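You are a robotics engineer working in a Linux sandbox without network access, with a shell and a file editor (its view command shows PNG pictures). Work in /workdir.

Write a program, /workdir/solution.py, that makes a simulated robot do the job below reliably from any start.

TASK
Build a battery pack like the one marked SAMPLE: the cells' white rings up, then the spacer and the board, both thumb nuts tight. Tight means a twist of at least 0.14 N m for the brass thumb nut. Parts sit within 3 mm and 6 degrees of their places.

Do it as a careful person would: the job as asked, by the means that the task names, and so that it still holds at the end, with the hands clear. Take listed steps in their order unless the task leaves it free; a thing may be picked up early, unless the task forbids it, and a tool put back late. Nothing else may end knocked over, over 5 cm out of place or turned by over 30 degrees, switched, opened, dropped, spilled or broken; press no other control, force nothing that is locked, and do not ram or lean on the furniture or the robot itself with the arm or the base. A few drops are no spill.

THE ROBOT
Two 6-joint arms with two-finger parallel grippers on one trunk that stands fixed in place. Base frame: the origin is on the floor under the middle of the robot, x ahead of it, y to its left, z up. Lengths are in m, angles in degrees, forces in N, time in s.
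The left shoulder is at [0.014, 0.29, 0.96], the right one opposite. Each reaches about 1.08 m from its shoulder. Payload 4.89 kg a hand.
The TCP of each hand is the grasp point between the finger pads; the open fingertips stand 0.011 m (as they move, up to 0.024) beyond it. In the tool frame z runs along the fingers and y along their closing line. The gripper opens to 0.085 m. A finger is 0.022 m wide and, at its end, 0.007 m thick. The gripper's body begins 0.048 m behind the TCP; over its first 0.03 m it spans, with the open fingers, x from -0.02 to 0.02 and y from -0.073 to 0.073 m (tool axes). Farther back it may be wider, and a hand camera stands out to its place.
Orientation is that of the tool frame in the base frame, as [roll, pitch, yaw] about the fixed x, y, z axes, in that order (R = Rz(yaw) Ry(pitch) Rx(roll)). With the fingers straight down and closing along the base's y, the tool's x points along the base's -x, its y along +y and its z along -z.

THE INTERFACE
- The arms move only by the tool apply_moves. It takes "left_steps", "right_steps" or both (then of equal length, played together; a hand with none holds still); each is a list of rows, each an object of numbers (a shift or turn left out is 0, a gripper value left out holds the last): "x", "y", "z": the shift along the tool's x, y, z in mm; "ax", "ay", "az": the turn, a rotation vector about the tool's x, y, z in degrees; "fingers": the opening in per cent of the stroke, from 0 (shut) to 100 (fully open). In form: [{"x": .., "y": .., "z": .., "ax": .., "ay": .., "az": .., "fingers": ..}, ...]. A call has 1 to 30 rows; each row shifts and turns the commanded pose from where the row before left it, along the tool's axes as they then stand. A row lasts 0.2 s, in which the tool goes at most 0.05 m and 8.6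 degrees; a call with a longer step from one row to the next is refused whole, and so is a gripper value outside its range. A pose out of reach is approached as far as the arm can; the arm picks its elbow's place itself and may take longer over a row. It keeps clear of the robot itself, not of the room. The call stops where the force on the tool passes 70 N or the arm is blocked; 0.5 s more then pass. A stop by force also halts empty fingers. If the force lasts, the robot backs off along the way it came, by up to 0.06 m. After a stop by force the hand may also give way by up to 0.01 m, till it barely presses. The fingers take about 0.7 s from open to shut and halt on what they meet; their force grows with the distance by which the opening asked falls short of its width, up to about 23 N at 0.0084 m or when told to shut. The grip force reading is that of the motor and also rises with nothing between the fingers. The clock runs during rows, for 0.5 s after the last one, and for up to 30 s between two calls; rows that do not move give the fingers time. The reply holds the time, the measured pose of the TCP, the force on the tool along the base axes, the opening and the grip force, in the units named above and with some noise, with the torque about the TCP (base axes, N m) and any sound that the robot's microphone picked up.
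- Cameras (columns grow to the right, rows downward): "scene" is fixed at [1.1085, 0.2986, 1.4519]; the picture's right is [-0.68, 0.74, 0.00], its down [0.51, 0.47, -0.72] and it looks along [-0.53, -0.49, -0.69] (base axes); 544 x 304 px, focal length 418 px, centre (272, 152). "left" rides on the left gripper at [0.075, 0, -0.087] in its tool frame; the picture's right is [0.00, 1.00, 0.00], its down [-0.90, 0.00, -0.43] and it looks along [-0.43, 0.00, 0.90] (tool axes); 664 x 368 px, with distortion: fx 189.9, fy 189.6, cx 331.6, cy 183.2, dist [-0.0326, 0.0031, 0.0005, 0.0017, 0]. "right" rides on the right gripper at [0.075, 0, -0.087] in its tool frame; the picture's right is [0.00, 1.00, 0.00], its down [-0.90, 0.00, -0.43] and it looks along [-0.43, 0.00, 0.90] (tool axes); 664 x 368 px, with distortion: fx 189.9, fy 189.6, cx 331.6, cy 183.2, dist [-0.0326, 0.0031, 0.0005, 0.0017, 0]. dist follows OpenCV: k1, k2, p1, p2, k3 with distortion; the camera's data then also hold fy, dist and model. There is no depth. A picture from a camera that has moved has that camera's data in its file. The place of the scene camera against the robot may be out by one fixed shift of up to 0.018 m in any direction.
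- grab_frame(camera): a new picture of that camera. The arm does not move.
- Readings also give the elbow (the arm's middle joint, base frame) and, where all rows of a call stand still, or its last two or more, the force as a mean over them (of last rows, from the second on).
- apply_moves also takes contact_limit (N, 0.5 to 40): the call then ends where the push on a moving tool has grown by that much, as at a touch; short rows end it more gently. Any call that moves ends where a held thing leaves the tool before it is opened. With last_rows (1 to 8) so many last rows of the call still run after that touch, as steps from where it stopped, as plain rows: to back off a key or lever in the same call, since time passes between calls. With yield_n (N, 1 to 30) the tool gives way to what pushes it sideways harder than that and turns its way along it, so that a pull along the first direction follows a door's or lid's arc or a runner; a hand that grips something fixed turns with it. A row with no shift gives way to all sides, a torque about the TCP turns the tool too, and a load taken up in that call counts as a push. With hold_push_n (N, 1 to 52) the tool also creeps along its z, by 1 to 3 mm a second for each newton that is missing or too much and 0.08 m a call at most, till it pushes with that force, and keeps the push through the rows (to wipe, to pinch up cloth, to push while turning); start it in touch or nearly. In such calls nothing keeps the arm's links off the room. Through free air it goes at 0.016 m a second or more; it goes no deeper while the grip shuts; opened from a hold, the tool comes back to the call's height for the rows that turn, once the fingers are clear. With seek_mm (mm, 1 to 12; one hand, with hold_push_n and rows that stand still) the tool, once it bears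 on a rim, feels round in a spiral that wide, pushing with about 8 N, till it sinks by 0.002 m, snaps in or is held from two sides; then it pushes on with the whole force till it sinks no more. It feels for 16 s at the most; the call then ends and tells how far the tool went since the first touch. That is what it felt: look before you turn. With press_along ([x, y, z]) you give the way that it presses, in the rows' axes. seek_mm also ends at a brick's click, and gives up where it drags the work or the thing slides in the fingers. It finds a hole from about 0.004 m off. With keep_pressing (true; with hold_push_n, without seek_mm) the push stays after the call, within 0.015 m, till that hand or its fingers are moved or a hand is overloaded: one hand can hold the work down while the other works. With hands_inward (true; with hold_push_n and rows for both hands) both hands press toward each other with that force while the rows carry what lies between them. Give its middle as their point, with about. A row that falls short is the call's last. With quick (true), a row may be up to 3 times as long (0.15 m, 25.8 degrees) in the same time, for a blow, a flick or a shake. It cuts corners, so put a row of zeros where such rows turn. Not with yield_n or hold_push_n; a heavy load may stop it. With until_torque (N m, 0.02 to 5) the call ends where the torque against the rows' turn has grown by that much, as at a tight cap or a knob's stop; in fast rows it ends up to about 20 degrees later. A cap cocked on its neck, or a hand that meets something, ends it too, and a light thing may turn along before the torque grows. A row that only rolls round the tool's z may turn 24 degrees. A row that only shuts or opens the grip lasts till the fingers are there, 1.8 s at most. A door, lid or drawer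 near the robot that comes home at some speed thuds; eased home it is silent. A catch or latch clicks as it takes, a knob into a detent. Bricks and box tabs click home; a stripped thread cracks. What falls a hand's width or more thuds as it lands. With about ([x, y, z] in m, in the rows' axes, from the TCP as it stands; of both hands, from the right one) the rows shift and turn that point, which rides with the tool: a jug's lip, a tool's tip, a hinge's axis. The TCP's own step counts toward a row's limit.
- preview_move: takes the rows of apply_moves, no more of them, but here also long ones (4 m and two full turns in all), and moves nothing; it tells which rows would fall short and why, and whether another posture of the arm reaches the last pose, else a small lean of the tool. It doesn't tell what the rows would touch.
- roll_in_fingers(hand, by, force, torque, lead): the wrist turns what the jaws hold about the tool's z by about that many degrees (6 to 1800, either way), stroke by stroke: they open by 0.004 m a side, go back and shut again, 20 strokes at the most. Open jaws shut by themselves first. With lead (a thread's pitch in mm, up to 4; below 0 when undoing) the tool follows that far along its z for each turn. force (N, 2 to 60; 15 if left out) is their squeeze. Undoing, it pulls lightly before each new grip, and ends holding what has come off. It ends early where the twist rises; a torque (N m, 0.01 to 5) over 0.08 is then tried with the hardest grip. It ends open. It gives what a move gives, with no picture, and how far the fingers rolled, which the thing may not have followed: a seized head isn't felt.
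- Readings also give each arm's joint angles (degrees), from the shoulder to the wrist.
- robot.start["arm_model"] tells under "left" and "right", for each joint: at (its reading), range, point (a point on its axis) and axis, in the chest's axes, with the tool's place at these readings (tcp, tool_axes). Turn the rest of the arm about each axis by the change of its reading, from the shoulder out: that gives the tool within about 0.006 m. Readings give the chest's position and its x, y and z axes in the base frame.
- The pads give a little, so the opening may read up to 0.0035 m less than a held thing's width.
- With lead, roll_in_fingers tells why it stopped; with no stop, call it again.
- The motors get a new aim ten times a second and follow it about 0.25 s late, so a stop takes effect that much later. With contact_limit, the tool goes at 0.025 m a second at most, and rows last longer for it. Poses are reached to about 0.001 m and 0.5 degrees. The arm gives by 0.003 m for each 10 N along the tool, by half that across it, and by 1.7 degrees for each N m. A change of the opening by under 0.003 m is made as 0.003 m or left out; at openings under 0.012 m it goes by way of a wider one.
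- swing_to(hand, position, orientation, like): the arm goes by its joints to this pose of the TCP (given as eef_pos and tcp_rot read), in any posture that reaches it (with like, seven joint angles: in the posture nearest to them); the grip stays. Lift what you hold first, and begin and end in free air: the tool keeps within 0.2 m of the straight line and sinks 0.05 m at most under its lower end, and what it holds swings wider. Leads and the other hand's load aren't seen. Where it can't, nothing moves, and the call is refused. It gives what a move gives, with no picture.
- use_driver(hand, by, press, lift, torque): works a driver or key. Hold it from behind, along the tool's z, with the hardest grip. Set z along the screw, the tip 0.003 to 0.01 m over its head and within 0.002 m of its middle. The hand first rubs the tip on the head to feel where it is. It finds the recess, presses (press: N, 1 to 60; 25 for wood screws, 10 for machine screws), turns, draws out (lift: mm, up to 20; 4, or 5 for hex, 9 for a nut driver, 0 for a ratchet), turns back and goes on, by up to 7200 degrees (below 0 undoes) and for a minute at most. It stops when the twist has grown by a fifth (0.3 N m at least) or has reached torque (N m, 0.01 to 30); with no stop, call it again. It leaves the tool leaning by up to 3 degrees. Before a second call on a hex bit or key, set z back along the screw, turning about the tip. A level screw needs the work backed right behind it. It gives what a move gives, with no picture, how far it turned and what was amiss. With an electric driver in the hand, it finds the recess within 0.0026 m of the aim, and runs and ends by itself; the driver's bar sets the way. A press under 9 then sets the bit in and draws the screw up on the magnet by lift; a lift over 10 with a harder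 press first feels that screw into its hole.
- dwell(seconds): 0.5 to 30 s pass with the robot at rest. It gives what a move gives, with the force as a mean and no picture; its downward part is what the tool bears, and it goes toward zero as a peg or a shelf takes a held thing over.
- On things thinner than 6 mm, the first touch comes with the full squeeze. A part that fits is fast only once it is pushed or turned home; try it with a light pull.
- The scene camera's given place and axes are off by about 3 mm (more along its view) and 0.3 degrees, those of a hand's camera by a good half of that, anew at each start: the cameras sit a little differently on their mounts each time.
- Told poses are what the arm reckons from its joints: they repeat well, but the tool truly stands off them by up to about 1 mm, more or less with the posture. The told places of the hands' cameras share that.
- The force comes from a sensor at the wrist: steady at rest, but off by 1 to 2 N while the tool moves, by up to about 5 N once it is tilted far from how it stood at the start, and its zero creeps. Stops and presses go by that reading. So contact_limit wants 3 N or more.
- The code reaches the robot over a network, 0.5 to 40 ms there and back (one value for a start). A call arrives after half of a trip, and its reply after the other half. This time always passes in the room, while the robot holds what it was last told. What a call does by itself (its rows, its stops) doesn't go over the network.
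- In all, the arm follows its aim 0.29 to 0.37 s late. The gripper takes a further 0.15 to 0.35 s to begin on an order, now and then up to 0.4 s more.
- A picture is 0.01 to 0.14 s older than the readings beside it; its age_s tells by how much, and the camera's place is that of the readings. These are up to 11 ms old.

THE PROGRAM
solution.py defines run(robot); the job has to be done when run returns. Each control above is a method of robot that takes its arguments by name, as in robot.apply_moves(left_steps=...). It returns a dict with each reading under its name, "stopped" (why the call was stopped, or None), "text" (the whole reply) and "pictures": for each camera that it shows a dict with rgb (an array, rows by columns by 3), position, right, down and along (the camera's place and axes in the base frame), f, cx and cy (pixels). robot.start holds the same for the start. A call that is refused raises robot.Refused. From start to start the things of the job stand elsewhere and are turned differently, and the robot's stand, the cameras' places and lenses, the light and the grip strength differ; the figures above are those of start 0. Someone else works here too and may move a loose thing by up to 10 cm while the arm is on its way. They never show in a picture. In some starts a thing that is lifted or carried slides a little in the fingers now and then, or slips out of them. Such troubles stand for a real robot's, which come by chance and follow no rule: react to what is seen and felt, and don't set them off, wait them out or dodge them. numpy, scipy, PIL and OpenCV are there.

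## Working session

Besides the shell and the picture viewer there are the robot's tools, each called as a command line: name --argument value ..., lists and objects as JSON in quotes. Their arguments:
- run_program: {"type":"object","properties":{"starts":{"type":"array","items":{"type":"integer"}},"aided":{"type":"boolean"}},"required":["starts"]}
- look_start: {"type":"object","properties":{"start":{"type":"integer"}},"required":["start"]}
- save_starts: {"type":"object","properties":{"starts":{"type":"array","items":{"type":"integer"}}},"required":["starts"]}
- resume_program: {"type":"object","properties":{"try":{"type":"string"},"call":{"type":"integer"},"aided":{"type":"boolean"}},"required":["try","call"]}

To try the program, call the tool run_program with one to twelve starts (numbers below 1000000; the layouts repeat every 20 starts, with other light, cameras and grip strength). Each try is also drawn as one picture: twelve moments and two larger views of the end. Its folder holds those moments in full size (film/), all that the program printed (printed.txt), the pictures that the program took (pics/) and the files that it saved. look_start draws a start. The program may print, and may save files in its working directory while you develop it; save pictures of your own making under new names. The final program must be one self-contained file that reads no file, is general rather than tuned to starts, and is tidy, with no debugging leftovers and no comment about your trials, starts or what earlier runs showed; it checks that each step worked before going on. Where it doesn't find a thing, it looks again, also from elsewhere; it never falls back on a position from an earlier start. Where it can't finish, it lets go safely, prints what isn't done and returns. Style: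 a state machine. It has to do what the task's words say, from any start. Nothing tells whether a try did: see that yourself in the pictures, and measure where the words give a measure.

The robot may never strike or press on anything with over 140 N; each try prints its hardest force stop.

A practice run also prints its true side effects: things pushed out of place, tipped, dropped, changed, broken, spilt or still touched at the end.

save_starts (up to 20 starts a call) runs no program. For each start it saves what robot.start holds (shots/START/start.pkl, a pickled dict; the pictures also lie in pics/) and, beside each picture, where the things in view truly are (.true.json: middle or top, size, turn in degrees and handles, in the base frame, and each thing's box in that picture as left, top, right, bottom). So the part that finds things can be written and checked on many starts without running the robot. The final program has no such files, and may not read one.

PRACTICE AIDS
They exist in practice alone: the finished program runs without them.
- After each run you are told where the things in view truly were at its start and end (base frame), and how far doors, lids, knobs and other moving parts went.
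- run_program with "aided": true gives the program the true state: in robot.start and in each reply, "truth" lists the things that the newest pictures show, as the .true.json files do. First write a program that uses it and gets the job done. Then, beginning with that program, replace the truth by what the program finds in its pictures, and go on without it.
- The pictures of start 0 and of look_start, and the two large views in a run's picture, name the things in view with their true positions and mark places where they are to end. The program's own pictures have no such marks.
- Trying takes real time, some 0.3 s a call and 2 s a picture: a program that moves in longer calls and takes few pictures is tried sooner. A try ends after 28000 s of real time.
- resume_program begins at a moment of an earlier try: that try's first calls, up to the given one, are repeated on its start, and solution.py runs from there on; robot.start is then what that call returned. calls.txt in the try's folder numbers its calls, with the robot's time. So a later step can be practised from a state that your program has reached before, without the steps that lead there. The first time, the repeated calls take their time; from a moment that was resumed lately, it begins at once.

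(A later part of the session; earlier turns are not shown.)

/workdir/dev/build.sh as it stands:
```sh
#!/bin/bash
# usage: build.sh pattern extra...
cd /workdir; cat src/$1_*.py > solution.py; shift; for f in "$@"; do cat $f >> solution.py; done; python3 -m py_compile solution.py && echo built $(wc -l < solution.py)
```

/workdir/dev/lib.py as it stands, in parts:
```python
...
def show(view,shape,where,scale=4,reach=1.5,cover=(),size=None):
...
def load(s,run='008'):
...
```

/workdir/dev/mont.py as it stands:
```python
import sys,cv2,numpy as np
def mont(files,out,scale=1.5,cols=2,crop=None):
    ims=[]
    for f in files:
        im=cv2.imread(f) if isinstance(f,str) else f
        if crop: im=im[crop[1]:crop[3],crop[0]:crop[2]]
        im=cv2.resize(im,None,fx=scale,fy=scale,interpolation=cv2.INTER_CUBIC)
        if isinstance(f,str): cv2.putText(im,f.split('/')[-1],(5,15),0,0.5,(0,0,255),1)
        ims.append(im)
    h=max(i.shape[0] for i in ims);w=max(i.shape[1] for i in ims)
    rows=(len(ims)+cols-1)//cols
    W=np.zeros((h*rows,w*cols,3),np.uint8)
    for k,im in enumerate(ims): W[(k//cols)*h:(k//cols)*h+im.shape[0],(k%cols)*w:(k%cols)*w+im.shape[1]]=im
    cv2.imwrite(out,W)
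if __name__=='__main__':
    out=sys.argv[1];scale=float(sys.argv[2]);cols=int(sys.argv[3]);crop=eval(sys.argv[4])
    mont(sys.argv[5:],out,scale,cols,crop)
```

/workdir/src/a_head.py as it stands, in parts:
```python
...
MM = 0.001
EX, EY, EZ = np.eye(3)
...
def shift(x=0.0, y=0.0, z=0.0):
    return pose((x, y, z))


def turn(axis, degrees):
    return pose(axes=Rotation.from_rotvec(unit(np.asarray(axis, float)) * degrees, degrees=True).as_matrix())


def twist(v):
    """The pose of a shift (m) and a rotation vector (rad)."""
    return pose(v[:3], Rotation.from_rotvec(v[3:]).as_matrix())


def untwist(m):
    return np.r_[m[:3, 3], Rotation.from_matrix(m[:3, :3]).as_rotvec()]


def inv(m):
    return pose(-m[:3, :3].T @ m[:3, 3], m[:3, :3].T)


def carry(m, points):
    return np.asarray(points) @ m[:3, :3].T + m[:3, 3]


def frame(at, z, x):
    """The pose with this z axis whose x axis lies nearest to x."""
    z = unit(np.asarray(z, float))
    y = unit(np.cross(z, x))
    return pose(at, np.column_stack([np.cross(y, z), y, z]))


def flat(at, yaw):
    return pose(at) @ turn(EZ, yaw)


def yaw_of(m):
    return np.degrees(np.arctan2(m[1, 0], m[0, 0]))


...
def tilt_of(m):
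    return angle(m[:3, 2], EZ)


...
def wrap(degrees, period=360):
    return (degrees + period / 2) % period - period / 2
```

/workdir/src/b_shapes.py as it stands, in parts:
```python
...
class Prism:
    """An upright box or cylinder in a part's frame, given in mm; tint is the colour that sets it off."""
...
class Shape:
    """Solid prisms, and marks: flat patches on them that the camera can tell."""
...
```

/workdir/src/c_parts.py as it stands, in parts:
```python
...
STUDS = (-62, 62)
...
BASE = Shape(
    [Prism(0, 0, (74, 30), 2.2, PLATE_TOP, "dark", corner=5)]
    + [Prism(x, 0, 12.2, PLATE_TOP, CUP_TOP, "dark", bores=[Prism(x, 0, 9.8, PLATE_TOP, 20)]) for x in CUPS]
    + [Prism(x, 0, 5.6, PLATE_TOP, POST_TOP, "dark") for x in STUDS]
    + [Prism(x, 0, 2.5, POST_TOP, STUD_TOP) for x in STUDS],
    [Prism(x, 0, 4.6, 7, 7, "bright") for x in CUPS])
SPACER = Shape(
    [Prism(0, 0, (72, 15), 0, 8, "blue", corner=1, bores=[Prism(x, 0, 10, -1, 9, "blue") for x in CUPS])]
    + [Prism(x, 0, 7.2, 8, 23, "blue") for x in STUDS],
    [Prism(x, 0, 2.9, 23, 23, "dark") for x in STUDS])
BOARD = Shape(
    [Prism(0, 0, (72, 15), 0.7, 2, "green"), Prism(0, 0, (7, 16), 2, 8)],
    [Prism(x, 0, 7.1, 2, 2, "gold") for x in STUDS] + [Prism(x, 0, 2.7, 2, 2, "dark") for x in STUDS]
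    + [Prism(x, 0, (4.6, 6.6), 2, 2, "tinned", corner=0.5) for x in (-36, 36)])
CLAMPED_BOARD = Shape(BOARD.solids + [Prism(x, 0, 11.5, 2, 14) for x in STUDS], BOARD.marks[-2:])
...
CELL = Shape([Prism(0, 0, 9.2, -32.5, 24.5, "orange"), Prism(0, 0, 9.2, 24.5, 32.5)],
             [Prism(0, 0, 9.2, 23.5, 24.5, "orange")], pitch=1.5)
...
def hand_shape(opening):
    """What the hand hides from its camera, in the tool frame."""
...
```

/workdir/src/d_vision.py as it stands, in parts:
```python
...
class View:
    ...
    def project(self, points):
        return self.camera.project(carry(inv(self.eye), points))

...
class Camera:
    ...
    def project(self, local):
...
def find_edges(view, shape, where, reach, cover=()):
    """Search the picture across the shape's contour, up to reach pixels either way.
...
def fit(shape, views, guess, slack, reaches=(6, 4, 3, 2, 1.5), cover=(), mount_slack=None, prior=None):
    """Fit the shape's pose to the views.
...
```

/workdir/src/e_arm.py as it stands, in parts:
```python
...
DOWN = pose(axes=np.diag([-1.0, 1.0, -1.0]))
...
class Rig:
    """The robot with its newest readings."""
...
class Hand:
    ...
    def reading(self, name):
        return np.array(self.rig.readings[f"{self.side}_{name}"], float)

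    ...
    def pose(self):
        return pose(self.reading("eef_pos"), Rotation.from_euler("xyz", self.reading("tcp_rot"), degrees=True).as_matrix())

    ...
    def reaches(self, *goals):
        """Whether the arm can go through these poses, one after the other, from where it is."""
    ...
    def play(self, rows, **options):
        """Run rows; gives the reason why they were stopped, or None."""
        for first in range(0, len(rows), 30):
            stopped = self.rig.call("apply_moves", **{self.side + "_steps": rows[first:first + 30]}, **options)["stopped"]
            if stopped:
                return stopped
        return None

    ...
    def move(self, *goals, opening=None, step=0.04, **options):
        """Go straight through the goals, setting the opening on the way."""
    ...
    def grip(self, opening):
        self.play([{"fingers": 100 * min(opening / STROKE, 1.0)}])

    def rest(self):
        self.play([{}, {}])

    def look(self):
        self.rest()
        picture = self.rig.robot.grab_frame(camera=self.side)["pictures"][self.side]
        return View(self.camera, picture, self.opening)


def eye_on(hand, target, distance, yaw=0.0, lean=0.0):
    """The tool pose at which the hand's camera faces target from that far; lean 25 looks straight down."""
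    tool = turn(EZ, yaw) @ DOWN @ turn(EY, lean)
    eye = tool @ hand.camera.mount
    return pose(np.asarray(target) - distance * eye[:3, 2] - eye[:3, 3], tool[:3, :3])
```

View /workdir/v/a.png

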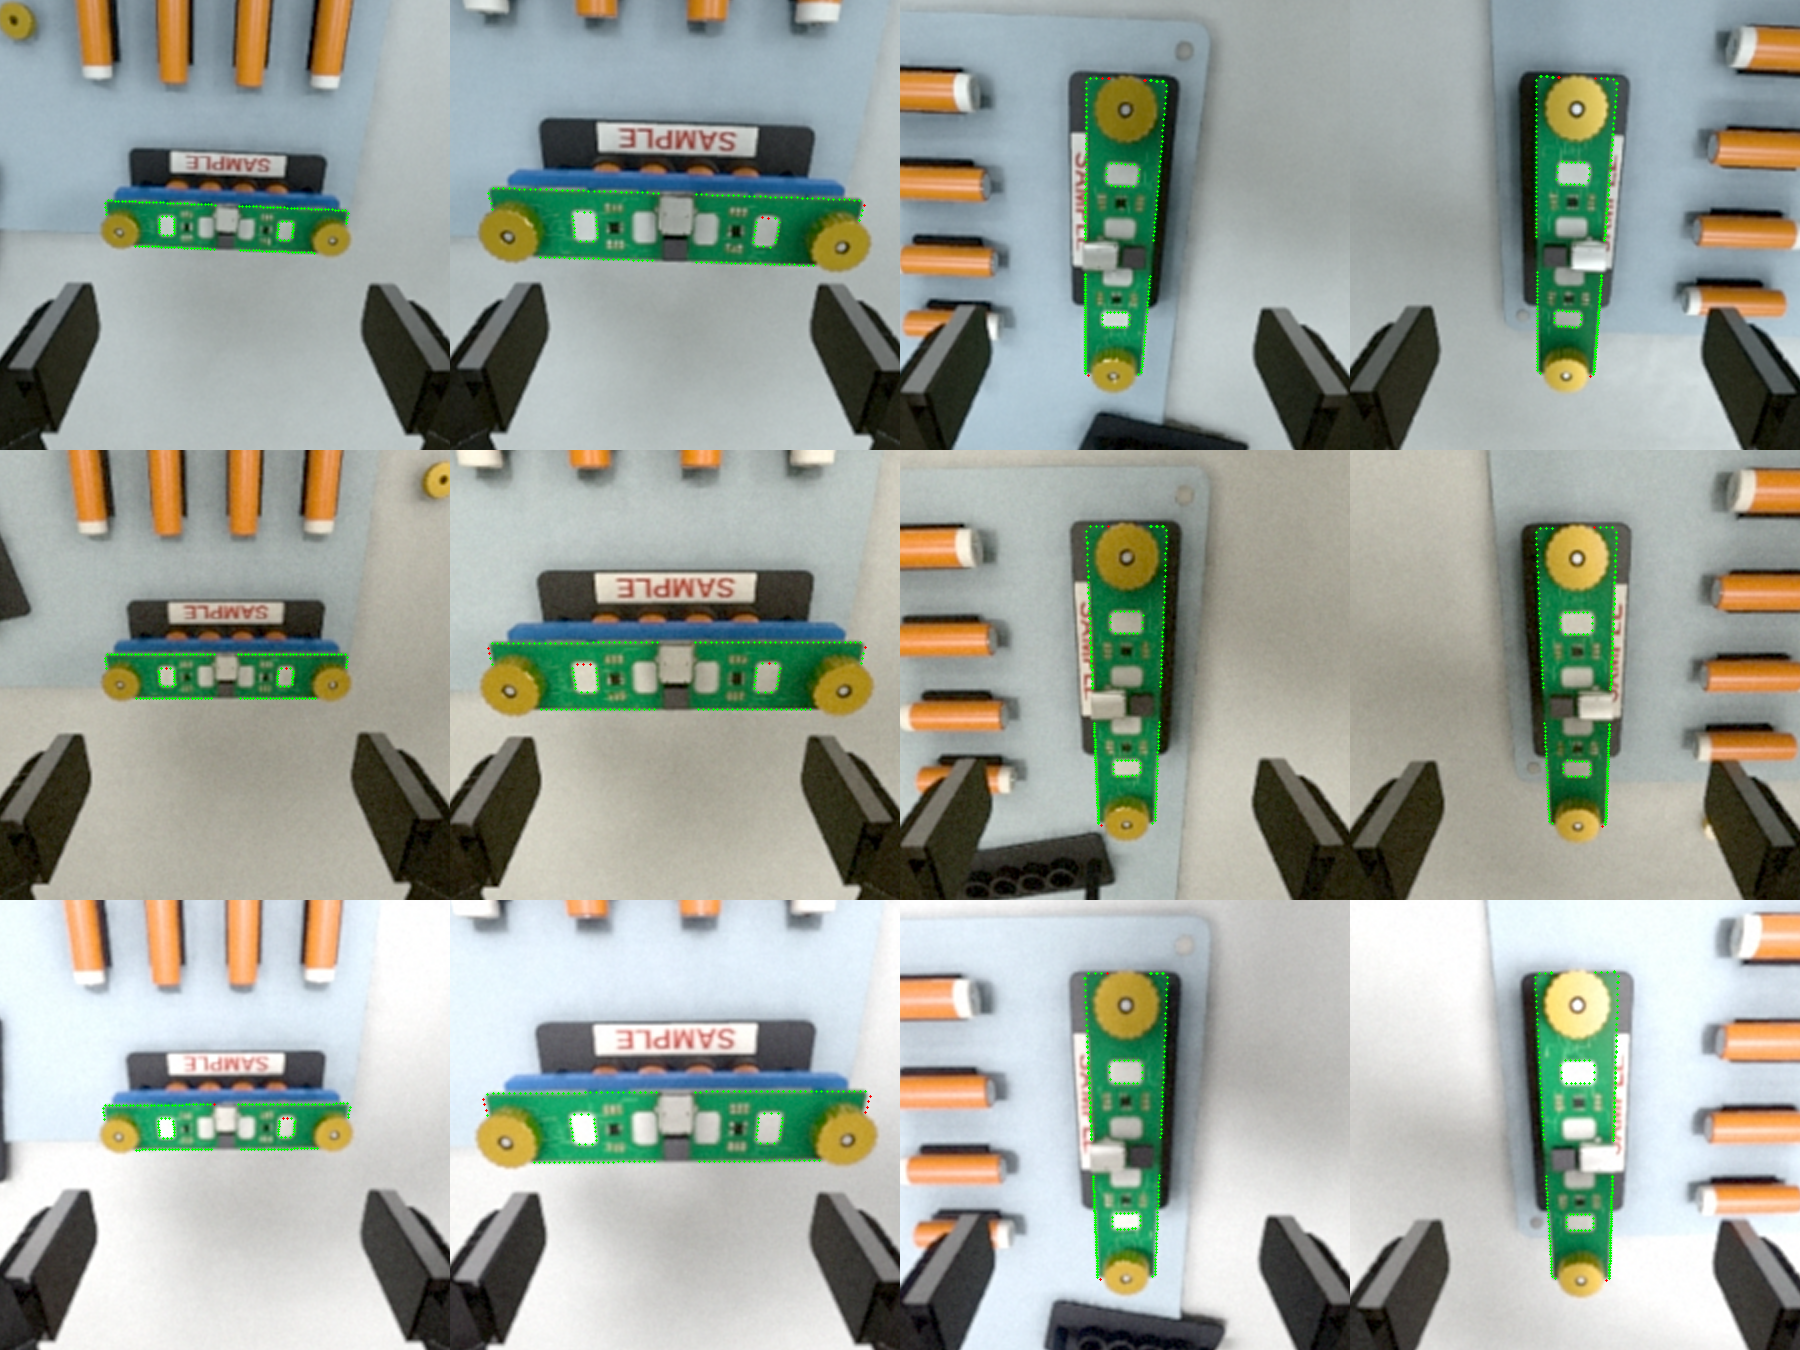

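```bash
cd /workdir; cat > dev/o3.py <<'E'
exec(open('/workdir/dev/lib.py').read())
import time
ims=[]
S2=Shape(BOARD.solids[:1]+[Prism(0,0,(7,16),2,8)]+[Prism(x, 0, 10.6, 5, 14) for x in STUDS], BOARD.marks[-2:])
for s in (0,1,2,3,4,5,9,10,13,17):
    d,cams,V,T=load(s)
    t=T['protection board'][0]; g=flat([*t['centre'][:2],.758],t['yaw'])
    for tl in (2,.1):
        c=cams['right']; c.mount=c.told_mount.copy()
        f=fit(BOARD,V['calR','right'][:1],g,(5,5,3,tl,tl,4),reaches=(8,6,4))
        f=fit(BOARD,V['calR','right'],f.pose,(8,8,8,tl,tl,4),reaches=(10,8,6,4,3,2,1.5,1.5),mount_slack=(5,.3),prior=g)
        v=untwist(inv(c.told_mount)@c.mount)
        print(s,'board',np.round((f.pose[:3,3]-g[:3,3])*1e3,1),round(f.share,2),'mount',np.round(v[:3]*1e3,1),np.round(np.degrees(v[3:]),2),end=' | ')
    print()
    t=T['sample battery pack'][0]; g=flat([*t['centre'][:2],.748+.071],t['yaw'])
    for tl in (2,.1):
        c=cams['left']; c.mount=c.told_mount.copy()
        f=fit(CLAMPED_BOARD,V['calL','left'][:1],g,(5,5,3,tl,tl,4),reaches=(8,6,4))
        f=fit(CLAMPED_BOARD,V['calL','left'],f.pose,(8,8,8,tl,tl,4),reaches=(10,8,6,4,3,2,1.5,1.5),mount_slack=(5,.3),prior=g)
        v=untwist(inv(c.told_mount)@c.mount)
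        print(s,'sampl',np.round((f.pose[:3,3]-g[:3,3])*1e3,1),round(f.share,2),'mount',np.round(v[:3]*1e3,1),np.round(np.degrees(v[3:]),2),end=' | ')
    print()
E
python3 dev/o3.py
```

```text
0 board [ 0.8  0.3 -1. ] 1.0 mount [-0.6  0.7  2.9] [0.09 0.09 0.03] | 0 board [ 0.8  0.3 -0.9] 1.0 mount [-0.5  0.7  2.9] [ 0.08  0.08 -0.03] | 
0 sampl [ 0.9 -1.8 -1. ] 0.98 mount [-0.9  0.6  0.1] [-0.08 -0.03 -0.01] | 0 sampl [ 0.9 -1.8 -1. ] 0.97 mount [-0.8  0.7  0.1] [-0.07 -0.04 -0.01] | 
1 board [-0.6  0.  -0.2] 1.0 mount [ 0.5  2.5 -2.4] [0.03 0.15 0.02] | 1 board [-0.6  0.  -0.2] 1.0 mount [ 0.5  2.4 -2.4] [0.01 0.15 0.05] | 
1 sampl [-1.3  0.4 -1.4] 0.96 mount [ 0.9 -0.5 -1.3] [-0.02  0.2   0.01] | 1 sampl [-1.3  0.4 -1.4] 0.93 mount [ 0.7 -0.5 -1.4] [-0.06  0.26  0.06] | 
2 board [-0.6  0.3 -0.6] 1.0 mount [ 1.5  0.6 -4. ] [-0.14  0.22  0.1 ] | 2 board [-0.5  0.3 -0.5] 1.0 mount [ 1.5  0.6 -4.1] [-0.18  0.23  0.13] | 
2 sampl [-0.7  1.9 -0.1] 0.94 mount [0.1 0.4 0.2] [-0.18  0.17  0.02] | 2 sampl [-0.8  1.9 -0.3] 0.89 mount [0.2 0.5 0.1] [-0.14  0.18  0.02] | 
3 board [-0.8  0.6  0.1] 1.0 mount [0.2 1.  1.2] [-0.12  0.36  0.07] | 3 board [-0.7  0.7  0.1] 1.0 mount [0.2 1.  1.2] [-0.13  0.36  0.06] | 
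3 sampl [-2.5  2.1 -1.3] 0.97 mount [-0.4  2.5  0.4] [-0.26  0.19  0.  ] | 3 sampl [-2.5  2.1 -1.8] 0.88 mount [-0.5  2.7  0.7] [-0.18  0.23 -0.01] | 
4 board [-0.5 -0.4  0.6] 1.0 mount [-0.8  0.5 -0.5] [ 0.01 -0.01  0.04] | 4 board [-0.5 -0.4  0.6] 1.0 mount [-0.8  0.4 -0.5] [-0.   -0.01  0.05] | 
4 sampl [-2.1 -1.4 -1.8] 0.98 mount [-0.   0.7 -0.4] [-0.31  0.01 -0.01] | 4 sampl [-2.1 -1.3 -2.4] 0.95 mount [-0.2  0.7 -0.8] [-0.27  0.06  0.01] | 
5 board [-0.1  0.5 -1.4] 1.0 mount [-0.9 -0.8 -3.5] [-0.06  0.18  0.02] | 5 board [-0.1  0.5 -1.3] 1.0 mount [-0.8 -0.8 -3.6] [-0.09  0.17 -0.01] | 
5 sampl [ 0.2  2.  -1.5] 0.97 mount [ 1.2  0.1 -0.5] [0.14 0.08 0.03] | 5 sampl [ 0.3  2.  -1.1] 0.93 mount [ 1.2 -0.3 -0.9] [-0.06  0.07  0.01] | 
9 board [ 0.2 -0.7  0.5] 1.0 mount [0.6 1.4 3.5] [0.02 0.1  0.05] | 9 board [ 0.2 -0.7  0.6] 1.0 mount [0.6 1.3 3.4] [-0.    0.1   0.05] | 
9 sampl [-2.1  0.7 -0.7] 0.96 mount [-1.3 -0.1  0.2] [-0.27  0.1   0.02] | 9 sampl [-2.1  0.7 -0.5] 0.96 mount [-1.3  0.1 -0. ] [-0.26  0.12  0.03] | 
10 board [-0.1  0.1 -0.1] 1.0 mount [ 1.2  1.4 -1.4] [0.07 0.19 0.02] | 10 board [-0.1  0.1 -0.1] 1.0 mount [ 1.2  1.4 -1.5] [0.06 0.19 0.03] | 
10 sampl [-2.1  0.2 -3. ] 0.98 mount [-0.1 -1.1 -3.2] [-0.12  0.13 -0.  ] | 10 sampl [-2.1  0.2 -3.5] 0.94 mount [-0.1 -1.  -2.8] [-0.08  0.12 -0.04] | 
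13 board [ 0.6  0.7 -0.7] 1.0 mount [1.6 0.2 3.3] [-0.04 -0.01  0.02] | 13 board [ 0.7  0.7 -0.6] 0.99 mount [1.7 0.2 3.2] [-0.06 -0.02 -0.  ] | 
13 sampl [ 0.5  2.6 -1.2] 0.98 mount [1.1 0.6 0. ] [-0.02  0.14  0.01] | 13 sampl [ 0.6  2.6 -1.4] 0.98 mount [1.1 0.6 0.1] [-0.05  0.13 -0.  ] | 
17 board [-1.5  0.4  0.8] 1.0 mount [-0.6 -0.6 -0.5] [-0.15  0.27  0.02] | 17 board [-1.5  0.5  0.8] 0.99 mount [-0.5 -0.6 -0.5] [-0.17  0.26 -0.03] | 
17 sampl [-2.3 -0.7  0.5] 0.97 mount [-0.4  0.4  0.3] [-0.24  0.16  0.01] | 17 sampl [-2.3 -0.8  0.3] 0.92 mount [-0.4  0.5  0.3] [-0.22  0.14 -0.01] | 
```

```bash
cd /workdir; cat >> dev/lib.py <<'E'
def calib(cams,V,T):
    t=T['protection board'][0]; g=flat([*t['centre'][:2],.758],t['yaw'])
    f=fit(BOARD,V['calR','right'][:1],g,(5,5,3,.2,.2,4),reaches=(8,6,4))
    f=fit(BOARD,V['calR','right'],f.pose,(8,8,8,.2,.2,4),reaches=(10,8,6,4,3,2,1.5,1.5),mount_slack=(5,.3),prior=g)
    t=T['sample battery pack'][0]; g=flat([*t['centre'][:2],.748+.071],t['yaw'])
    f=fit(CLAMPED_BOARD,V['calL','left'][:1],g,(5,5,3,2,2,4),reaches=(8,6,4))
    f=fit(CLAMPED_BOARD,V['calL','left'],f.pose,(8,8,8,2,2,4),reaches=(10,8,6,4,3,2,1.5,1.5),mount_slack=(5,.3),prior=g)
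E
cat > dev/o4.py <<'E'
exec(open('/workdir/dev/lib.py').read())
import time
ims=[];ims2=[]
for s in (0,1,2,3,4,5,9,10,13,17):
    d,cams,V,T=load(s); calib(cams,V,T)
    for tag,name,sh,z,mid,L in (('base','pack base',BASE,.748,42,ims),('spacer','cell spacer',SPACER,None,11.5,ims2)):
        t=T[name][0]
        vs=[v for k in V if k[0] in(tag,tag+'_side') for v in V[k]]
        if not vs: continue
        g=flat([*t['centre'][:2],z or t['centre'][2]-.0115],t['yaw'])
        t0=time.time()
        f=fit(sh,vs,g,(10,10,8,10,10,8),reaches=(12,10,8,6,4,3,2,1.5))
        f1=fit(sh,vs[1:],f.pose,(10,10,8,10,10,8),reaches=(3,2,1.5))
        print(s,tag,np.round((carry(f.pose,[0,0,mid*MM])-t['centre'])*1e3,1),'tilt',round(tilt_of(f.pose),1),t['tilt'],'dyaw',round(yaw_of(f.pose)-t['yaw'],1),'share',round(f.share,2),round(time.time()-t0,1),'single',np.round(untwist(inv(f.pose)@f1.pose)*[1e3,1e3,1e3,57.3,57.3,57.3],1))
        if s in(0,4,5,13,17,9): L+=[show(v,sh,f.pose,2,size=(450,450)) for v in vs]
mont(ims+ims2,'v/a.png',.7,6)
E
python3 dev/o4.py
```

```text
0 base [ 0.3  1.6 -1.3] tilt 4.8 5 dyaw -0.1 share 1.0 0.6 single [ 0.4 -0.  -1.3  0.  -0.4 -0. ]
0 spacer [0.8 0.8 0. ] tilt 8.0 9 dyaw 0.5 share 0.88 0.3 single [-0.1  0.1  0.   0.3  0.4  0. ]
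1 base [-0.2  0.4 -0.3] tilt 4.5 4 dyaw 0.1 share 0.95 0.6 single [-0.2 -0.  -0.7  0.   0.1  0. ]
1 spacer [-0.4  0.3  1.6] tilt 1.6 0 dyaw 0.1 share 0.89 0.3 single [-0.2 -0.1 -0.4 -0.3  0.2  0. ]
2 base [-0.6  0.3 -0.8] tilt 0.3 0 dyaw 0.1 share 1.0 0.6 single [ 0.1 -0.   0.   0.   0.   0. ]
2 spacer [-0.4  0.9  0. ] tilt 0.7 0 dyaw -0.3 share 0.83 0.3 single [ 0.7 -0.   1.2  0.1 -0.7  0. ]
3 spacer [-0.2  1.   0.3] tilt 12.7 13 dyaw 0.6 share 0.92 0.3 single [-0.1  0.2 -0.5  0.1 -0.7  0. ]
4 base [-0.2 -0.7  0.8] tilt 11.3 12 dyaw -0.0 share 1.0 0.6 single [ 0.1 -0.1 -0.5 -0.4 -0.1 -0. ]
4 spacer [-0.3 -0.3  1.6] tilt 0.6 0 dyaw 0.6 share 0.95 0.3 single [0.  0.1 0.1 0.5 0.3 0.1]
5 base [-0.   0.3 -2.8] tilt 0.2 0 dyaw -0.3 share 1.0 0.6 single [-0.2 -0.1  1.2  0.   0.  -0. ]
5 spacer [ 0.5  0.4 -0.5] tilt 0.6 0 dyaw -0.2 share 0.99 0.3 single [-0.1  0.1 -0.2  0.4 -0.2 -0. ]
9 base [ 0.1 -0.   0.5] tilt 0.2 0 dyaw -0.3 share 1.0 0.6 single [ 0.2 -0.  -0.1  0.1  0.   0. ]
9 spacer [ 0.1 -0.5  1.9] tilt 0.6 0 dyaw 0.3 share 0.89 0.3 single [ 0.  -0.   0.2 -0.1 -0.4  0. ]
10 base [-2.5  0.2 -3.6] tilt 1.3 1 dyaw 0.3 share 1.0 0.5 single [ 0.3 -0.  -0.8  0.1 -0.1  0. ]
10 spacer [-0.  0.  1.] tilt 0.3 0 dyaw -0.2 share 0.99 0.3 single [ 0.  -0.1 -0.2 -0.1  0.2 -0. ]
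13 base [ 0.3  2.6 -3. ] tilt 5.2 5 dyaw -0.2 share 1.0 0.6 single [-0.1 -0.  -0.  -0.  -0.1  0. ]
13 spacer [-0.   1.4 -0.2] tilt 24.0 23 dyaw -0.3 share 0.86 0.3 single [-0.2  0.5  1.2 -0.2  0.8 -0.3]
17 base [-2.3 -0.1  0.1] tilt 1.4 1 dyaw -0.2 share 1.0 0.6 single [ 0.   0.  -0.1  0.1 -0.  -0. ]
17 spacer [-1.7  0.3  1.6] tilt 0.6 0 dyaw -0.2 share 0.95 0.3 single [-0.1  0.1  0.2  0.3  0.2  0.1]
```

View /workdir/v/a.png

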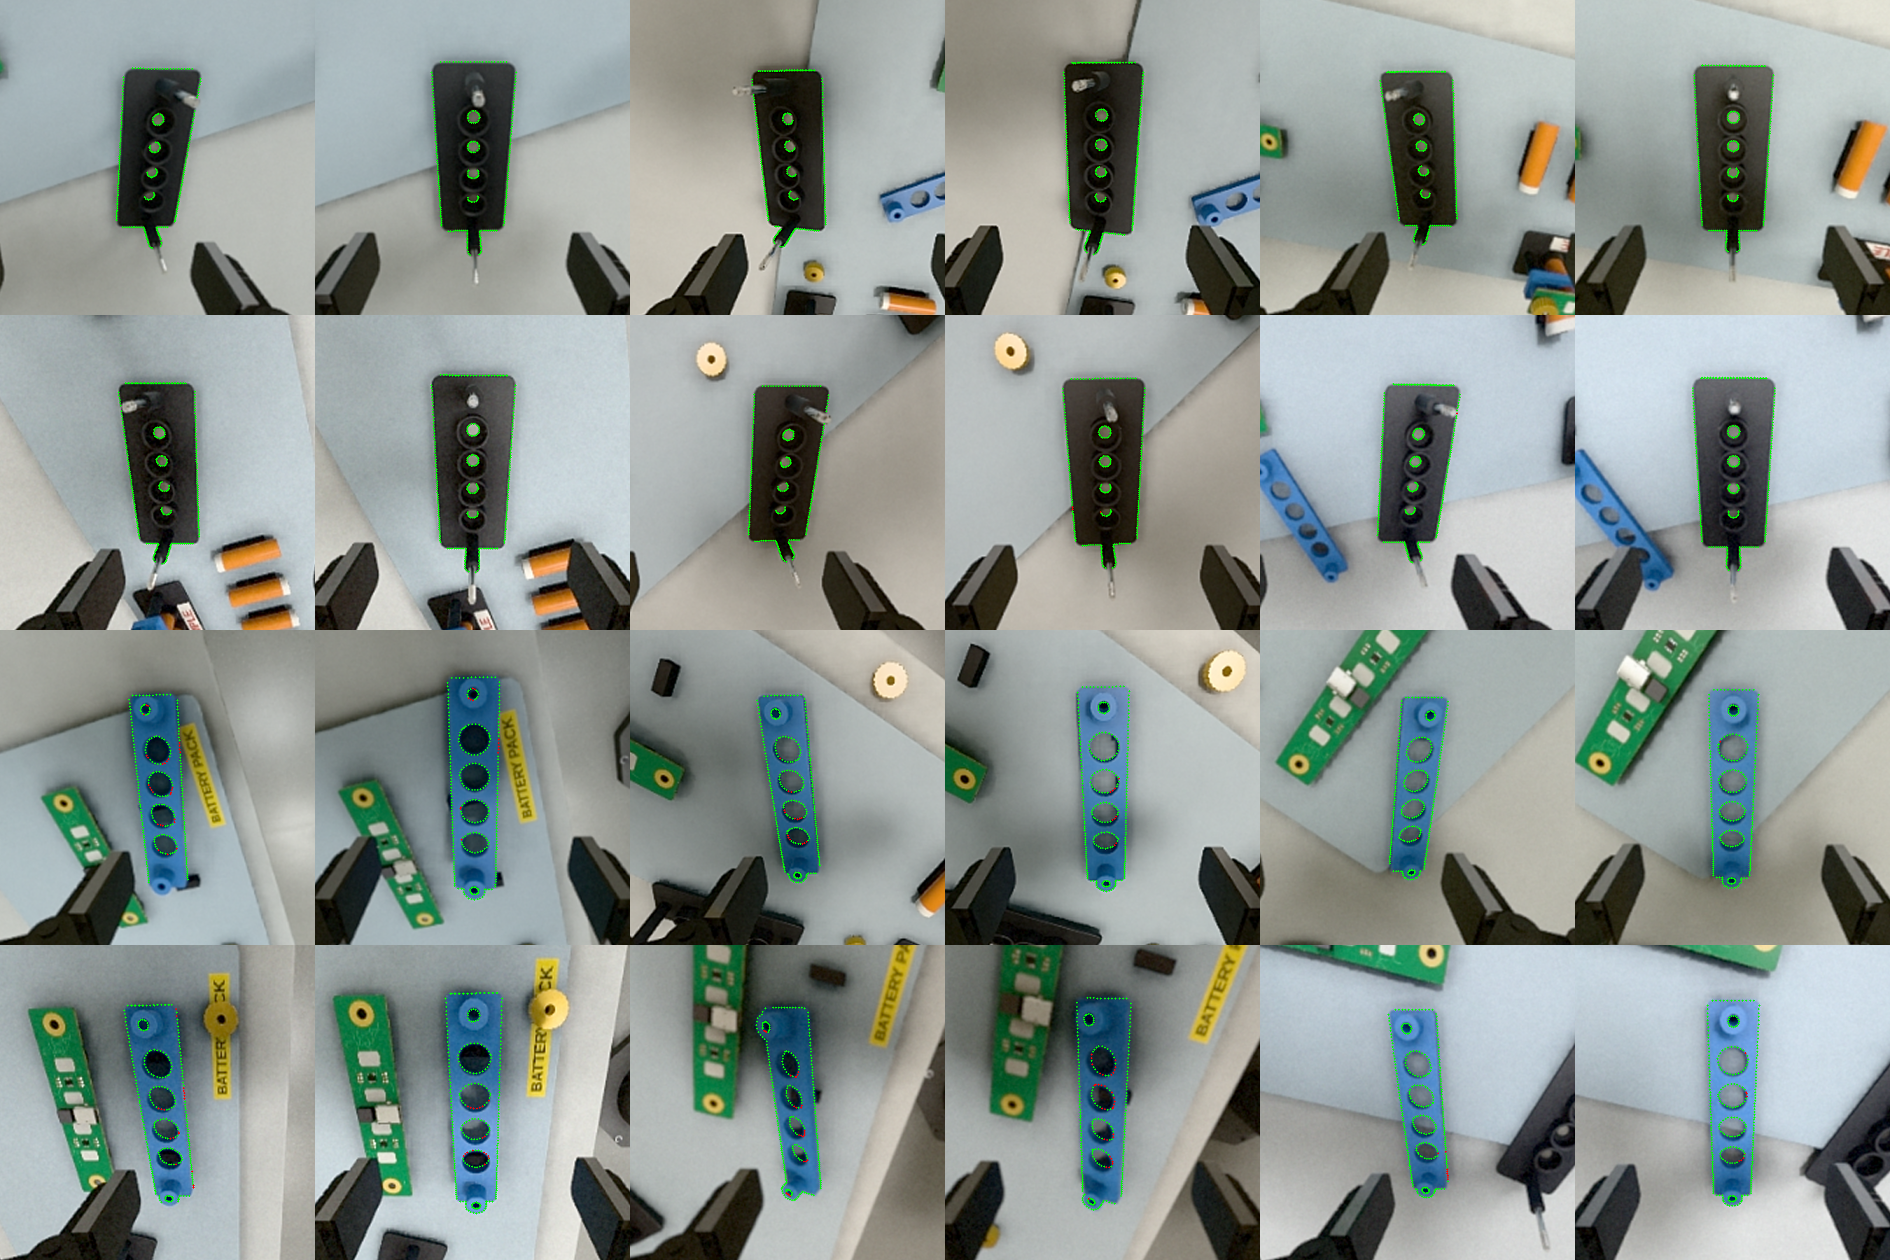

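```bash
cd /workdir; cat >> src/e_arm.py <<'E'
E
cat > dev/m_common.py <<'E'
def pp(m): return f"{np.round(m[:3,3]*1000,1)} rpy {np.round(Rotation.from_matrix(m[:3,:3]).as_euler('xyz',degrees=True),1)}"
def dd(a,b): return np.round(untwist(inv(a)@b)*[1e3,1e3,1e3,57.3,57.3,57.3],2)
def show(name,view,items,scale=3):
    im=cv2.resize(np.clip(view.raw/255,0,1)[...,::-1]**0.7*255,None,fx=scale,fy=scale,interpolation=cv2.INTER_CUBIC).clip(0,255).astype(np.uint8)
    for shape,where,cover in items:
        pts,uv,n,t,f=find_edges(view,shape,where,1.5,cover)
        for a,b,ok in zip(view.project(carry(where,pts)),uv,f):
            good=ok and np.linalg.norm(a-b)<0.9
            cv2.circle(im,tuple(((a+.5)*scale).astype(int).tolist()),1,(0,255,0) if good else (0,0,255),-1)
    cv2.imwrite(name+'.png',im)
def settle(h,goal,tol=.25*MM,tries=6):
    h.move(goal)
    for _ in range(tries):
        e=untwist(inv(h.pose)@goal)
        if np.linalg.norm(e[:2])<tol and np.degrees(np.linalg.norm(e[3:]))<.3: break
        h.move(h.pose@twist(e*.6))
    return dd(goal,h.pose)
def truths(r):
    T={}
    for t in r['truth']: T.setdefault(t['name'],[]).append(t)
    return T
def tr(robot,h,*names):
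    T=truths(robot.grab_frame(camera=h.side))
    for n in names:
        print('   truth',n,[(t['centre'],t.get('yaw'),t.get('tilt')) for t in T.get(n,[])])
def up(h,z=.9):
    p=h.pose; h.move(shift(z=max(0,z-p[2,3]))@p)
def calibrate(h,shape,g):
    c=g[:3,3]; vs=[]
    for yaw,d,lean in [(0,.23,0),(0,.15,22),(90,.17,0),(-90,.17,0)]:
        h.move(eye_on(h,c,d,yaw,lean)); vs.append(h.look())
    f=fit(shape,vs[:1],g,(5,5,3,2,2,4),reaches=(8,6,4))
    f=fit(shape,vs,f.pose,(8,8,8,2,2,4),reaches=(10,8,6,4,3,2,1.5,1.5),mount_slack=(5,.3),prior=g)
    print('cal',h.side,pp(f.pose),round(f.share,2),dd(h.camera.told_mount,h.camera.mount)); up(h)
    return f.pose
def F(h): return np.round(h.reading('ft_force'),1)
E
cat > dev/m_cell.py <<'E'
def run(robot):
    rig=Rig(robot); L,R=rig.left,rig.right
    T=truths(robot.start)
    wb=T['pack work board'][0]; W=flat([*wb['centre'][:2],.748],wb['yaw']+90); wy=yaw_of(W)
    park={h:flat([W[0,3]-.08,W[1,3]+h.outward*.33,.95],0)@DOWN for h in rig.hands}
    L.move(park[L])
    t=T['protection board'][0]; calibrate(R,BOARD,flat([*t['centre'][:2],.758],t['yaw']))
    t=T['pack base'][0]; B=flat([*t['centre'][:2],.748],t['yaw'])
    ty=90
    vs=[]
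    for dx in (-.04,0):
        R.move(flat(B[:3,3]+[dx,0,.13],ty)@DOWN); vs.append(R.look())
    f=fit(BASE,vs,B,(10,10,8,.3,.3,8),reaches=(10,8,6,4,3,2,1.5)); B=f.pose; print('base',pp(B),f.share)
    R.move(park[R])
    t=T['sample battery pack'][0]; calibrate(L,CLAMPED_BOARD,flat([*t['centre'][:2],.819],t['yaw']))
    cells=sorted(T['pack cell'],key=lambda t:t['centre'][1]); seated=[]
    for k,t in enumerate(cells):
        c=np.array(t['centre']); vs=[]
        for dy in (.04,0):
            L.move(flat(c+[0,dy,.11 if dy else .07],wy)@DOWN,opening=.085); vs.append(L.look())
        fs=[fit(CELL,vs,flat(c,wy+a)@turn(EY,90),(3,3,3,3,3,.1),reaches=(5,4,3,2,1.5)) for a in (0,180)]
        f=max(fs,key=lambda f:f.share); C=f.pose
        print('cell',k,[round(f.share,2) for f in fs],np.round((C[:3,3]-c)*1e3,1),np.round(C[:3,2],3))
        if k==0: show('cell',vs[1],[(CELL,C,())])
        ax=C[:3,2]; yaw=wrap(np.degrees(np.arctan2(ax[1],ax[0])),180)
        G=flat(c*[0,0,1]+(C[:3,3]-ax*.015)*[1,1,0]+[0,0,.0243-.005],yaw)@DOWN
        L.move(shift(z=.02)@G,opening=.032); L.rest()
        s=L.move(G,contact_limit=5); print(' desc',s,dd(G,L.pose),F(L))
        L.grip(0); print(' grip',L.opening,F(L))
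        inL=inv(L.pose)@C; inL[1,3]=0
        s=L.move(shift(z=.04)@L.pose,contact_limit=15); print(' lift',s,F(L),L.opening)
        up(L,.9)
        # hand over
        Hc=frame(carry(W,[-.05,.03,.17]),[0,-1,1],[0,1,1])
        upc=-inv(inL)[:3,2]
        Lg=Hc@inv(frame([0,0,0],EZ,upc))@inv(inL)
        print(' reach',L.reaches(Lg)); L.move(Lg)
        Cw=L.pose@inL
        Rg=frame(carry(Cw,[0,0,.0125+.0243]),-Cw[:3,2],[0,-1,-1])
        Rp=Rg@shift(z=-.045)
        print(' reachR',R.reaches(Rp)); R.move(Rp,opening=.06); v=R.look()
        cov=[(hand_shape(L.opening),L.pose)]
        f=fit(CELL,[v],Cw,(2,2,2,1,1,.1),reaches=(5,4,3,2,1.5),cover=cov); print(' seen by R',dd(Cw,f.pose),f.share)
        show(f'ho{k}',v,[(CELL,f.pose,cov)])
        Cw=f.pose; Rg=frame(carry(Cw,[0,0,.0125+.0243]),-Cw[:3,2],[0,-1,-1])
        R.move(Rg@shift(z=-.03),opening=.035); s=R.move(Rg,contact_limit=5); print(' R in',s,dd(Rg,R.pose))
        R.grip(0); print(' R grip',R.opening,F(R),F(L))
        L.grip(.04); L.move(L.pose@shift(z=-.05)); L.move(park[L])
        inR=pose([0,0,.0243+.0125],np.diag([1.,-1,-1]))
        x=[36,12,-12,-36][k]*(1 if B[1,0]>0 else -1)
        seat=B@shift(x*MM,0,.0385)@turn(EZ,180 if B[1,0]>0 else 0)
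        R.move(shift(z=.09)@seat@inv(inR))
        v=R.look()
        f=fit(CELL,[v],v.tool@inR,(1.5,.7,1.5,1,3,.1),reaches=(5,4,3,2,1.5)); print(' in hand',dd(v.tool@inR,f.pose),f.share,f.count)
        show(f'inh{k}',v,[(CELL,f.pose,())]); inR=inv(v.tool)@f.pose
        R.move(shift(z=.018)@seat@inv(inR)); v=R.look()
        cov=[(CELL,v.tool@inR)]+seated
        fb=fit(BASE,[v],B,(3,3,.3,.1,.1,3),reaches=(4,3,2,1.5),cover=cov); print(' base',dd(B,fb.pose),fb.share,fb.count)
        f=fit(CELL,[v],v.tool@inR,(1.5,.7,1.5,1,3,.1),reaches=(3,2,1.5)); print(' in hand',dd(v.tool@inR,f.pose),f.share,f.count)
        show(f'ins{k}',v,[(CELL,f.pose,()),(BASE,fb.pose,cov)])
        B=fb.pose; seat=B@shift(x*MM,0,.0385)@turn(EZ,180 if B[1,0]>0 else 0)
        G=seat@inv(inR)
        print(' settle',settle(R,shift(z=.016)@G),F(R))
        s=R.move(shift(z=-.004)@G,contact_limit=6,step=.002); print(' down',s and 'stop',dd(G,R.pose),F(R))
        s=R.play([{}]*10,hold_push_n=15); print(' push',s,dd(G,R.pose),F(R),R.opening)
        R.grip(.035); up(R,.9); tr(robot,R,'pack cell','pack base')
        seated.append((CELL,seat)); R.move(park[R])
E
dev/build.sh '[a-e]' dev/m_common.py dev/m_cell.py
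```

```text
built 733
```

run_program --starts '[14]' --aided true

```text
start 14: the program ran to its end; ended at 266 s after 197 calls; force stops 0; side effects: none; picture: runs/009_start14/film.png
truly, at the start (base frame, m): pack base middle [0.748, -0.018, 0.79], turned -90.0 degrees; pack cell middle [0.668, 0.243, 0.761], turned 90.0 degrees; pack cell middle [0.668, 0.193, 0.761], turned 90.0 degrees; pack cell middle [0.668, 0.143, 0.761], turned 90.0 degrees; pack cell middle [0.668, 0.093, 0.761], turned 90.0 degrees; cell spacer middle [0.628, -0.272, 0.767], turned -97.0 degrees; protection board middle [0.703, -0.208, 0.762], turned -90.0 degrees; brass thumb nut middle [0.651, 0.044, 0.754], turned -109.0 degrees; brass thumb nut middle [0.554, -0.034, 0.746], turned 135.0 degrees; sample battery pack middle [0.778, 0.182, 0.79], turned -90.0 degrees; pack work board middle [0.703, -0.018, 0.749], turned -90.0 degrees
truly, at the end (base frame, m): pack base middle [0.747, -0.019, 0.79], turned -91.0 degrees; pack cell middle [0.746, -0.054, 0.786], turned -81.0 degrees; pack cell middle [0.747, -0.031, 0.786], turned -82.0 degrees; pack cell middle [0.747, -0.007, 0.786], turned -83.0 degrees; pack cell middle [0.747, 0.017, 0.786], turned -83.0 degrees; cell spacer middle [0.628, -0.272, 0.767], turned -97.0 degrees; protection board middle [0.703, -0.208, 0.762], turned -90.0 degrees; brass thumb nut middle [0.651, 0.044, 0.754], turned -109.0 degrees; brass thumb nut middle [0.554, -0.034, 0.746], turned 135.0 degrees; sample battery pack middle [0.778, 0.182, 0.79], turned -90.0 degrees; pack work board middle [0.703, -0.018, 0.749], turned -90.0 degrees; blue work t-shirt middle [0.951, -0.527, 0.784], its own corners (two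 of the hem, then the upper outer ends) [[0.942, -0.433, 0.743], [0.97, -0.538, 0.742], [0.821, -0.446, 0.752], [1.01, -0.458, 0.741]], the middle of its top edge [0.918, -0.637, 0.745], 12% lying open
0.24  0.14  0.38  0.04 -0.    0.  ] 0.7605633802816901 54
 settle [-0.2   0.03  0.34 -0.05 -0.03  0.1 ] [1.9 0.5 2.3]
 down stop [ 0.54 -0.09 -5.07 -0.15  0.07  0.  ] [-0.4  0.4  1.8]
 push None [ 0.14 -0.59 -4.97 -0.05  0.07  0.1 ] [-2.7 -1.4 14.1] 0.018
   truth pack cell [([0.668, 0.243, 0.761], 90.0, 90), ([0.668, 0.193, 0.761], 90.0, 90), ([0.747, -0.007, 0.786], -82.0, 180), ([0.748, 0.018, 0.786], -82.0, 0)]
   truth pack base [([0.748, -0.018, 0.79], -90.0, 0)]
cell 2 [np.float64(0.83), np.float64(0.78)] [ 5.8  0.  -0.9] [ 1.    -0.009 -0.017]
 desc None [-0.3   0.26 -0.4  -0.2   0.   -0.01] [ 0.2 -0.2  0.2]
 grip 0.018 [0.4 0.4 0.6]
 lift None [ 0.3  0.  -0.6] 0.018
 reach True
 reachR True
 seen by R [-2.46 -0.22  0.57  0.19  0.51  0.  ] 0.8717948717948718
 R in None [-0.76 -0.02 -0.28 -0.04 -0.22 -0.28]
 R grip 0.018 [ 0.5  0.1 -0.5] [-1.  -0.8 -0.3]
 in hand [ 0.97  0.35 -0.2   0.12 -0.94  0.  ] 0.7945205479452054 58
 base [ 0.88 -0.29 -0.05 -0.   -0.    0.08] 0.9609375 123
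 in hand [ 0.11  0.07  0.4  -0.1  -0.36 -0.  ] 0.8082191780821918 59
 settle [-0.17  0.01  0.05 -0.21  0.24 -0.02] [ 0.1 -0.5  0.2]
 down stop [ 0.04 -0.07 -5.96 -0.1  -0.26  0.48] [ 0.1 -0.4  1.4]
 push None [-0.46 -0.57 -5.85 -0.1  -0.26  0.48] [-3.6 -2.  14.6] 0.018
   truth pack cell [([0.668, 0.243, 0.761], 90.0, 90), ([0.747, -0.031, 0.786], -82.0, 180), ([0.747, -0.007, 0.786], -83.0, 180), ([0.747, 0.017, 0.786], -83.0, 0)]
   truth pack base [([0.747, -0.019, 0.79], -91.0, 0)]
cell 3 [np.float64(0.85), np.float64(0.79)] [-1.8  0.  -1.3] [ 1.    -0.002 -0.023]
 desc None [-0.02  0.35 -0.2   0.3   0.1  -0.09] [0.  0.  0.4]
 grip 0.018 [-0.1  0.3  0.4]
 lift None [ 0.1 -0.3 -0.5] 0.018
 reach True
 reachR True
 seen by R [-2.58 -0.29  0.94  0.08  0.41 -0.  ] 0.525
 R in None [ 0.07  0.34  0.01 -0.26  0.02 -0.14]
 R grip 0.018 [ 0.8 -0.6  0.1] [-1.7 -0.5  0.5]
 in hand [ 0.83  0.28 -0.1  -0.04 -1.6  -0.  ] 0.6986301369863014 51
 base [-0.48 -0.91 -0.05  0.    0.   -0.65] 0.9883720930232558 85
 in hand [ 0.36  0.03  0.19 -0.17 -0.69 -0.  ] 0.6891891891891891 51
 settle [ 0.53  0.08 -0.69 -0.37  0.    0.02] [0.3 0.7 0.1]
 down stop [-0.13 -0.42  1.23  0.23  0.1   0.02] [0.4 0.6 0.9]
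 push None [-0.23 -0.71  1.13  0.33  0.    0.02] [-2.7 -0.8 14.6] 0.018
   truth pack cell [([0.746, -0.054, 0.786], -81.0, 0), ([0.747, -0.031, 0.786], -82.0, 180), ([0.747, -0.007, 0.786], -83.0, 180), ([0.747, 0.017, 0.786], -83.0, 0)]
   truth pack base [([0.747, -0.019, 0.79], -91.0, 0)]
```

```bash
cd /workdir; head -40 runs/009_start14/printed.txt; cd runs/009_start14; python3 ../../dev/mont.py ../../v/a.png 0.6 3 "(550,200,1450,1000)" cell.png ho0.png ho1.png inh0.png ins0.png ins3.png
```

```text
cal right [ 703.  -208.   758.4] rpy [ -0.2   0.1 -90. ] 0.99 [-2.12  0.54  4.17  0.04  0.28  0.12]
base [747.7 -18.3 748.9] rpy [ -0.1  -0.1 -90. ] 1.0
cal left [776.2 181.6 818.4] rpy [ -3.8   0.1 -90. ] 0.98 [ 1.96  0.71  1.48 -0.03  0.04  0.01]
cell 0 [np.float64(0.86), np.float64(0.79)] [-1.6 -0.1 -2. ] [ 1.    -0.003 -0.012]
 desc None [-0.64 -0.21  0.   -0.    0.   -0.07] [ 0.4 -0.6 -0.1]
 grip 0.018 [0.4 0.7 0.5]
 lift None [ 0.3 -0.2 -0.5] 0.018
 reach True
 reachR True
 seen by R [-3.57 -0.27  1.3  -0.02  0.54 -0.  ] 0.5
 R in None [ 0.16  0.41 -0.04 -0.06  0.11 -0.35]
 R grip 0.018 [ 2.8  0.1 -1. ] [-3.3 -0.9  0.7]
 in hand [ 0.61 -0.07 -0.91 -0.11 -2.32 -0.  ] 0.7671232876712328 56
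 base [-0.48  0.18 -0.1  -0.   -0.    0.03] 0.9814814814814815 212
 in hand [ 0.13  0.18  0.42 -0.09 -0.12 -0.  ] 0.7671232876712328 56
 settle [-0.04 -0.24 -0.81  0.16 -0.08  0.02] [-0.4 -0.5  0. ]
 down None [ 0.13 -0.44  1.09  0.16  0.02  0.02] [-0.5 -0.3  6. ]
 push None [-0.16 -0.84  1.3   0.26 -0.08 -0.08] [-2.4  0.6 15.4] 0.018
   truth pack cell [([0.668, 0.243, 0.761], 90.0, 90), ([0.668, 0.193, 0.761], 90.0, 90), ([0.668, 0.143, 0.761], 90.0, 90), ([0.748, 0.018, 0.786], -82.0, 0)]
   truth pack base [([0.748, -0.018, 0.79], -90.0, 0)]
cell 1 [np.float64(0.84), np.float64(0.78)] [5.1 0.1 0.1] [ 1.    -0.006 -0.019]
 desc None [ 0.   -0.15 -0.4   0.1  -0.2  -0.14] [-0.3 -0.6  0.5]
 grip 0.018 [0.1 0.3 0.6]
 lift None [ 0.1  0.  -0.6] 0.018
 reach True
 reachR True
 seen by R [-1.69 -0.14  0.65 -0.02  0.54 -0.  ] 0.8875
 R in None [-0.03 -0.15  0.11 -0.1  -0.37 -0.48]
 R grip 0.018 [ 0.5 -0.2 -0.4] [-0.7  0.1 -0.3]
 in hand [ 0.45  0.08  0.11 -0.23 -0.77 -0.  ] 0.7777777777777778 56
 base [ 0.17  0.09 -0.09 -0.    0.   -0.01] 0.9655172413793104 168
 in hand [ 0.24  0.14  0.38  0.04 -0.    0.  ] 0.7605633802816901 54
 settle [-0.2   0.03  0.34 -0.05 -0.03  0.1 ] [1.9 0.5 2.3]
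 down stop [ 0.54 -0.09 -5.07 -0.15  0.07  0.  ] [-0.4  0.4  1.8]
 push None [ 0.14 -0.59 -4.97 -0.05  0.07  0.1 ] [-2.7 -1.4 14.1] 0.018
   truth pack cell [([0.668, 0.243, 0.761], 90.0, 90), ([0.668, 0.193, 0.761], 90.0, 90), ([0.747, -0.007, 0.786], -82.0, 180), ([0.748, 0.018, 0.786], -82.0, 0)]
   truth pack base [([0.748, -0.018, 0.79], -90.0, 0)]
cell 2 [np.float64(0.83), np.float64(0.78)] [ 5.8  0.  -0.9] [ 1.    -0.009 -0.017]
 desc None [-0.3   0.26 -0.4  -0.2   0.   -0.01] [ 0.2 -0.2  0.2]
 grip 0.018 [0.4 0.4 0.6]
```

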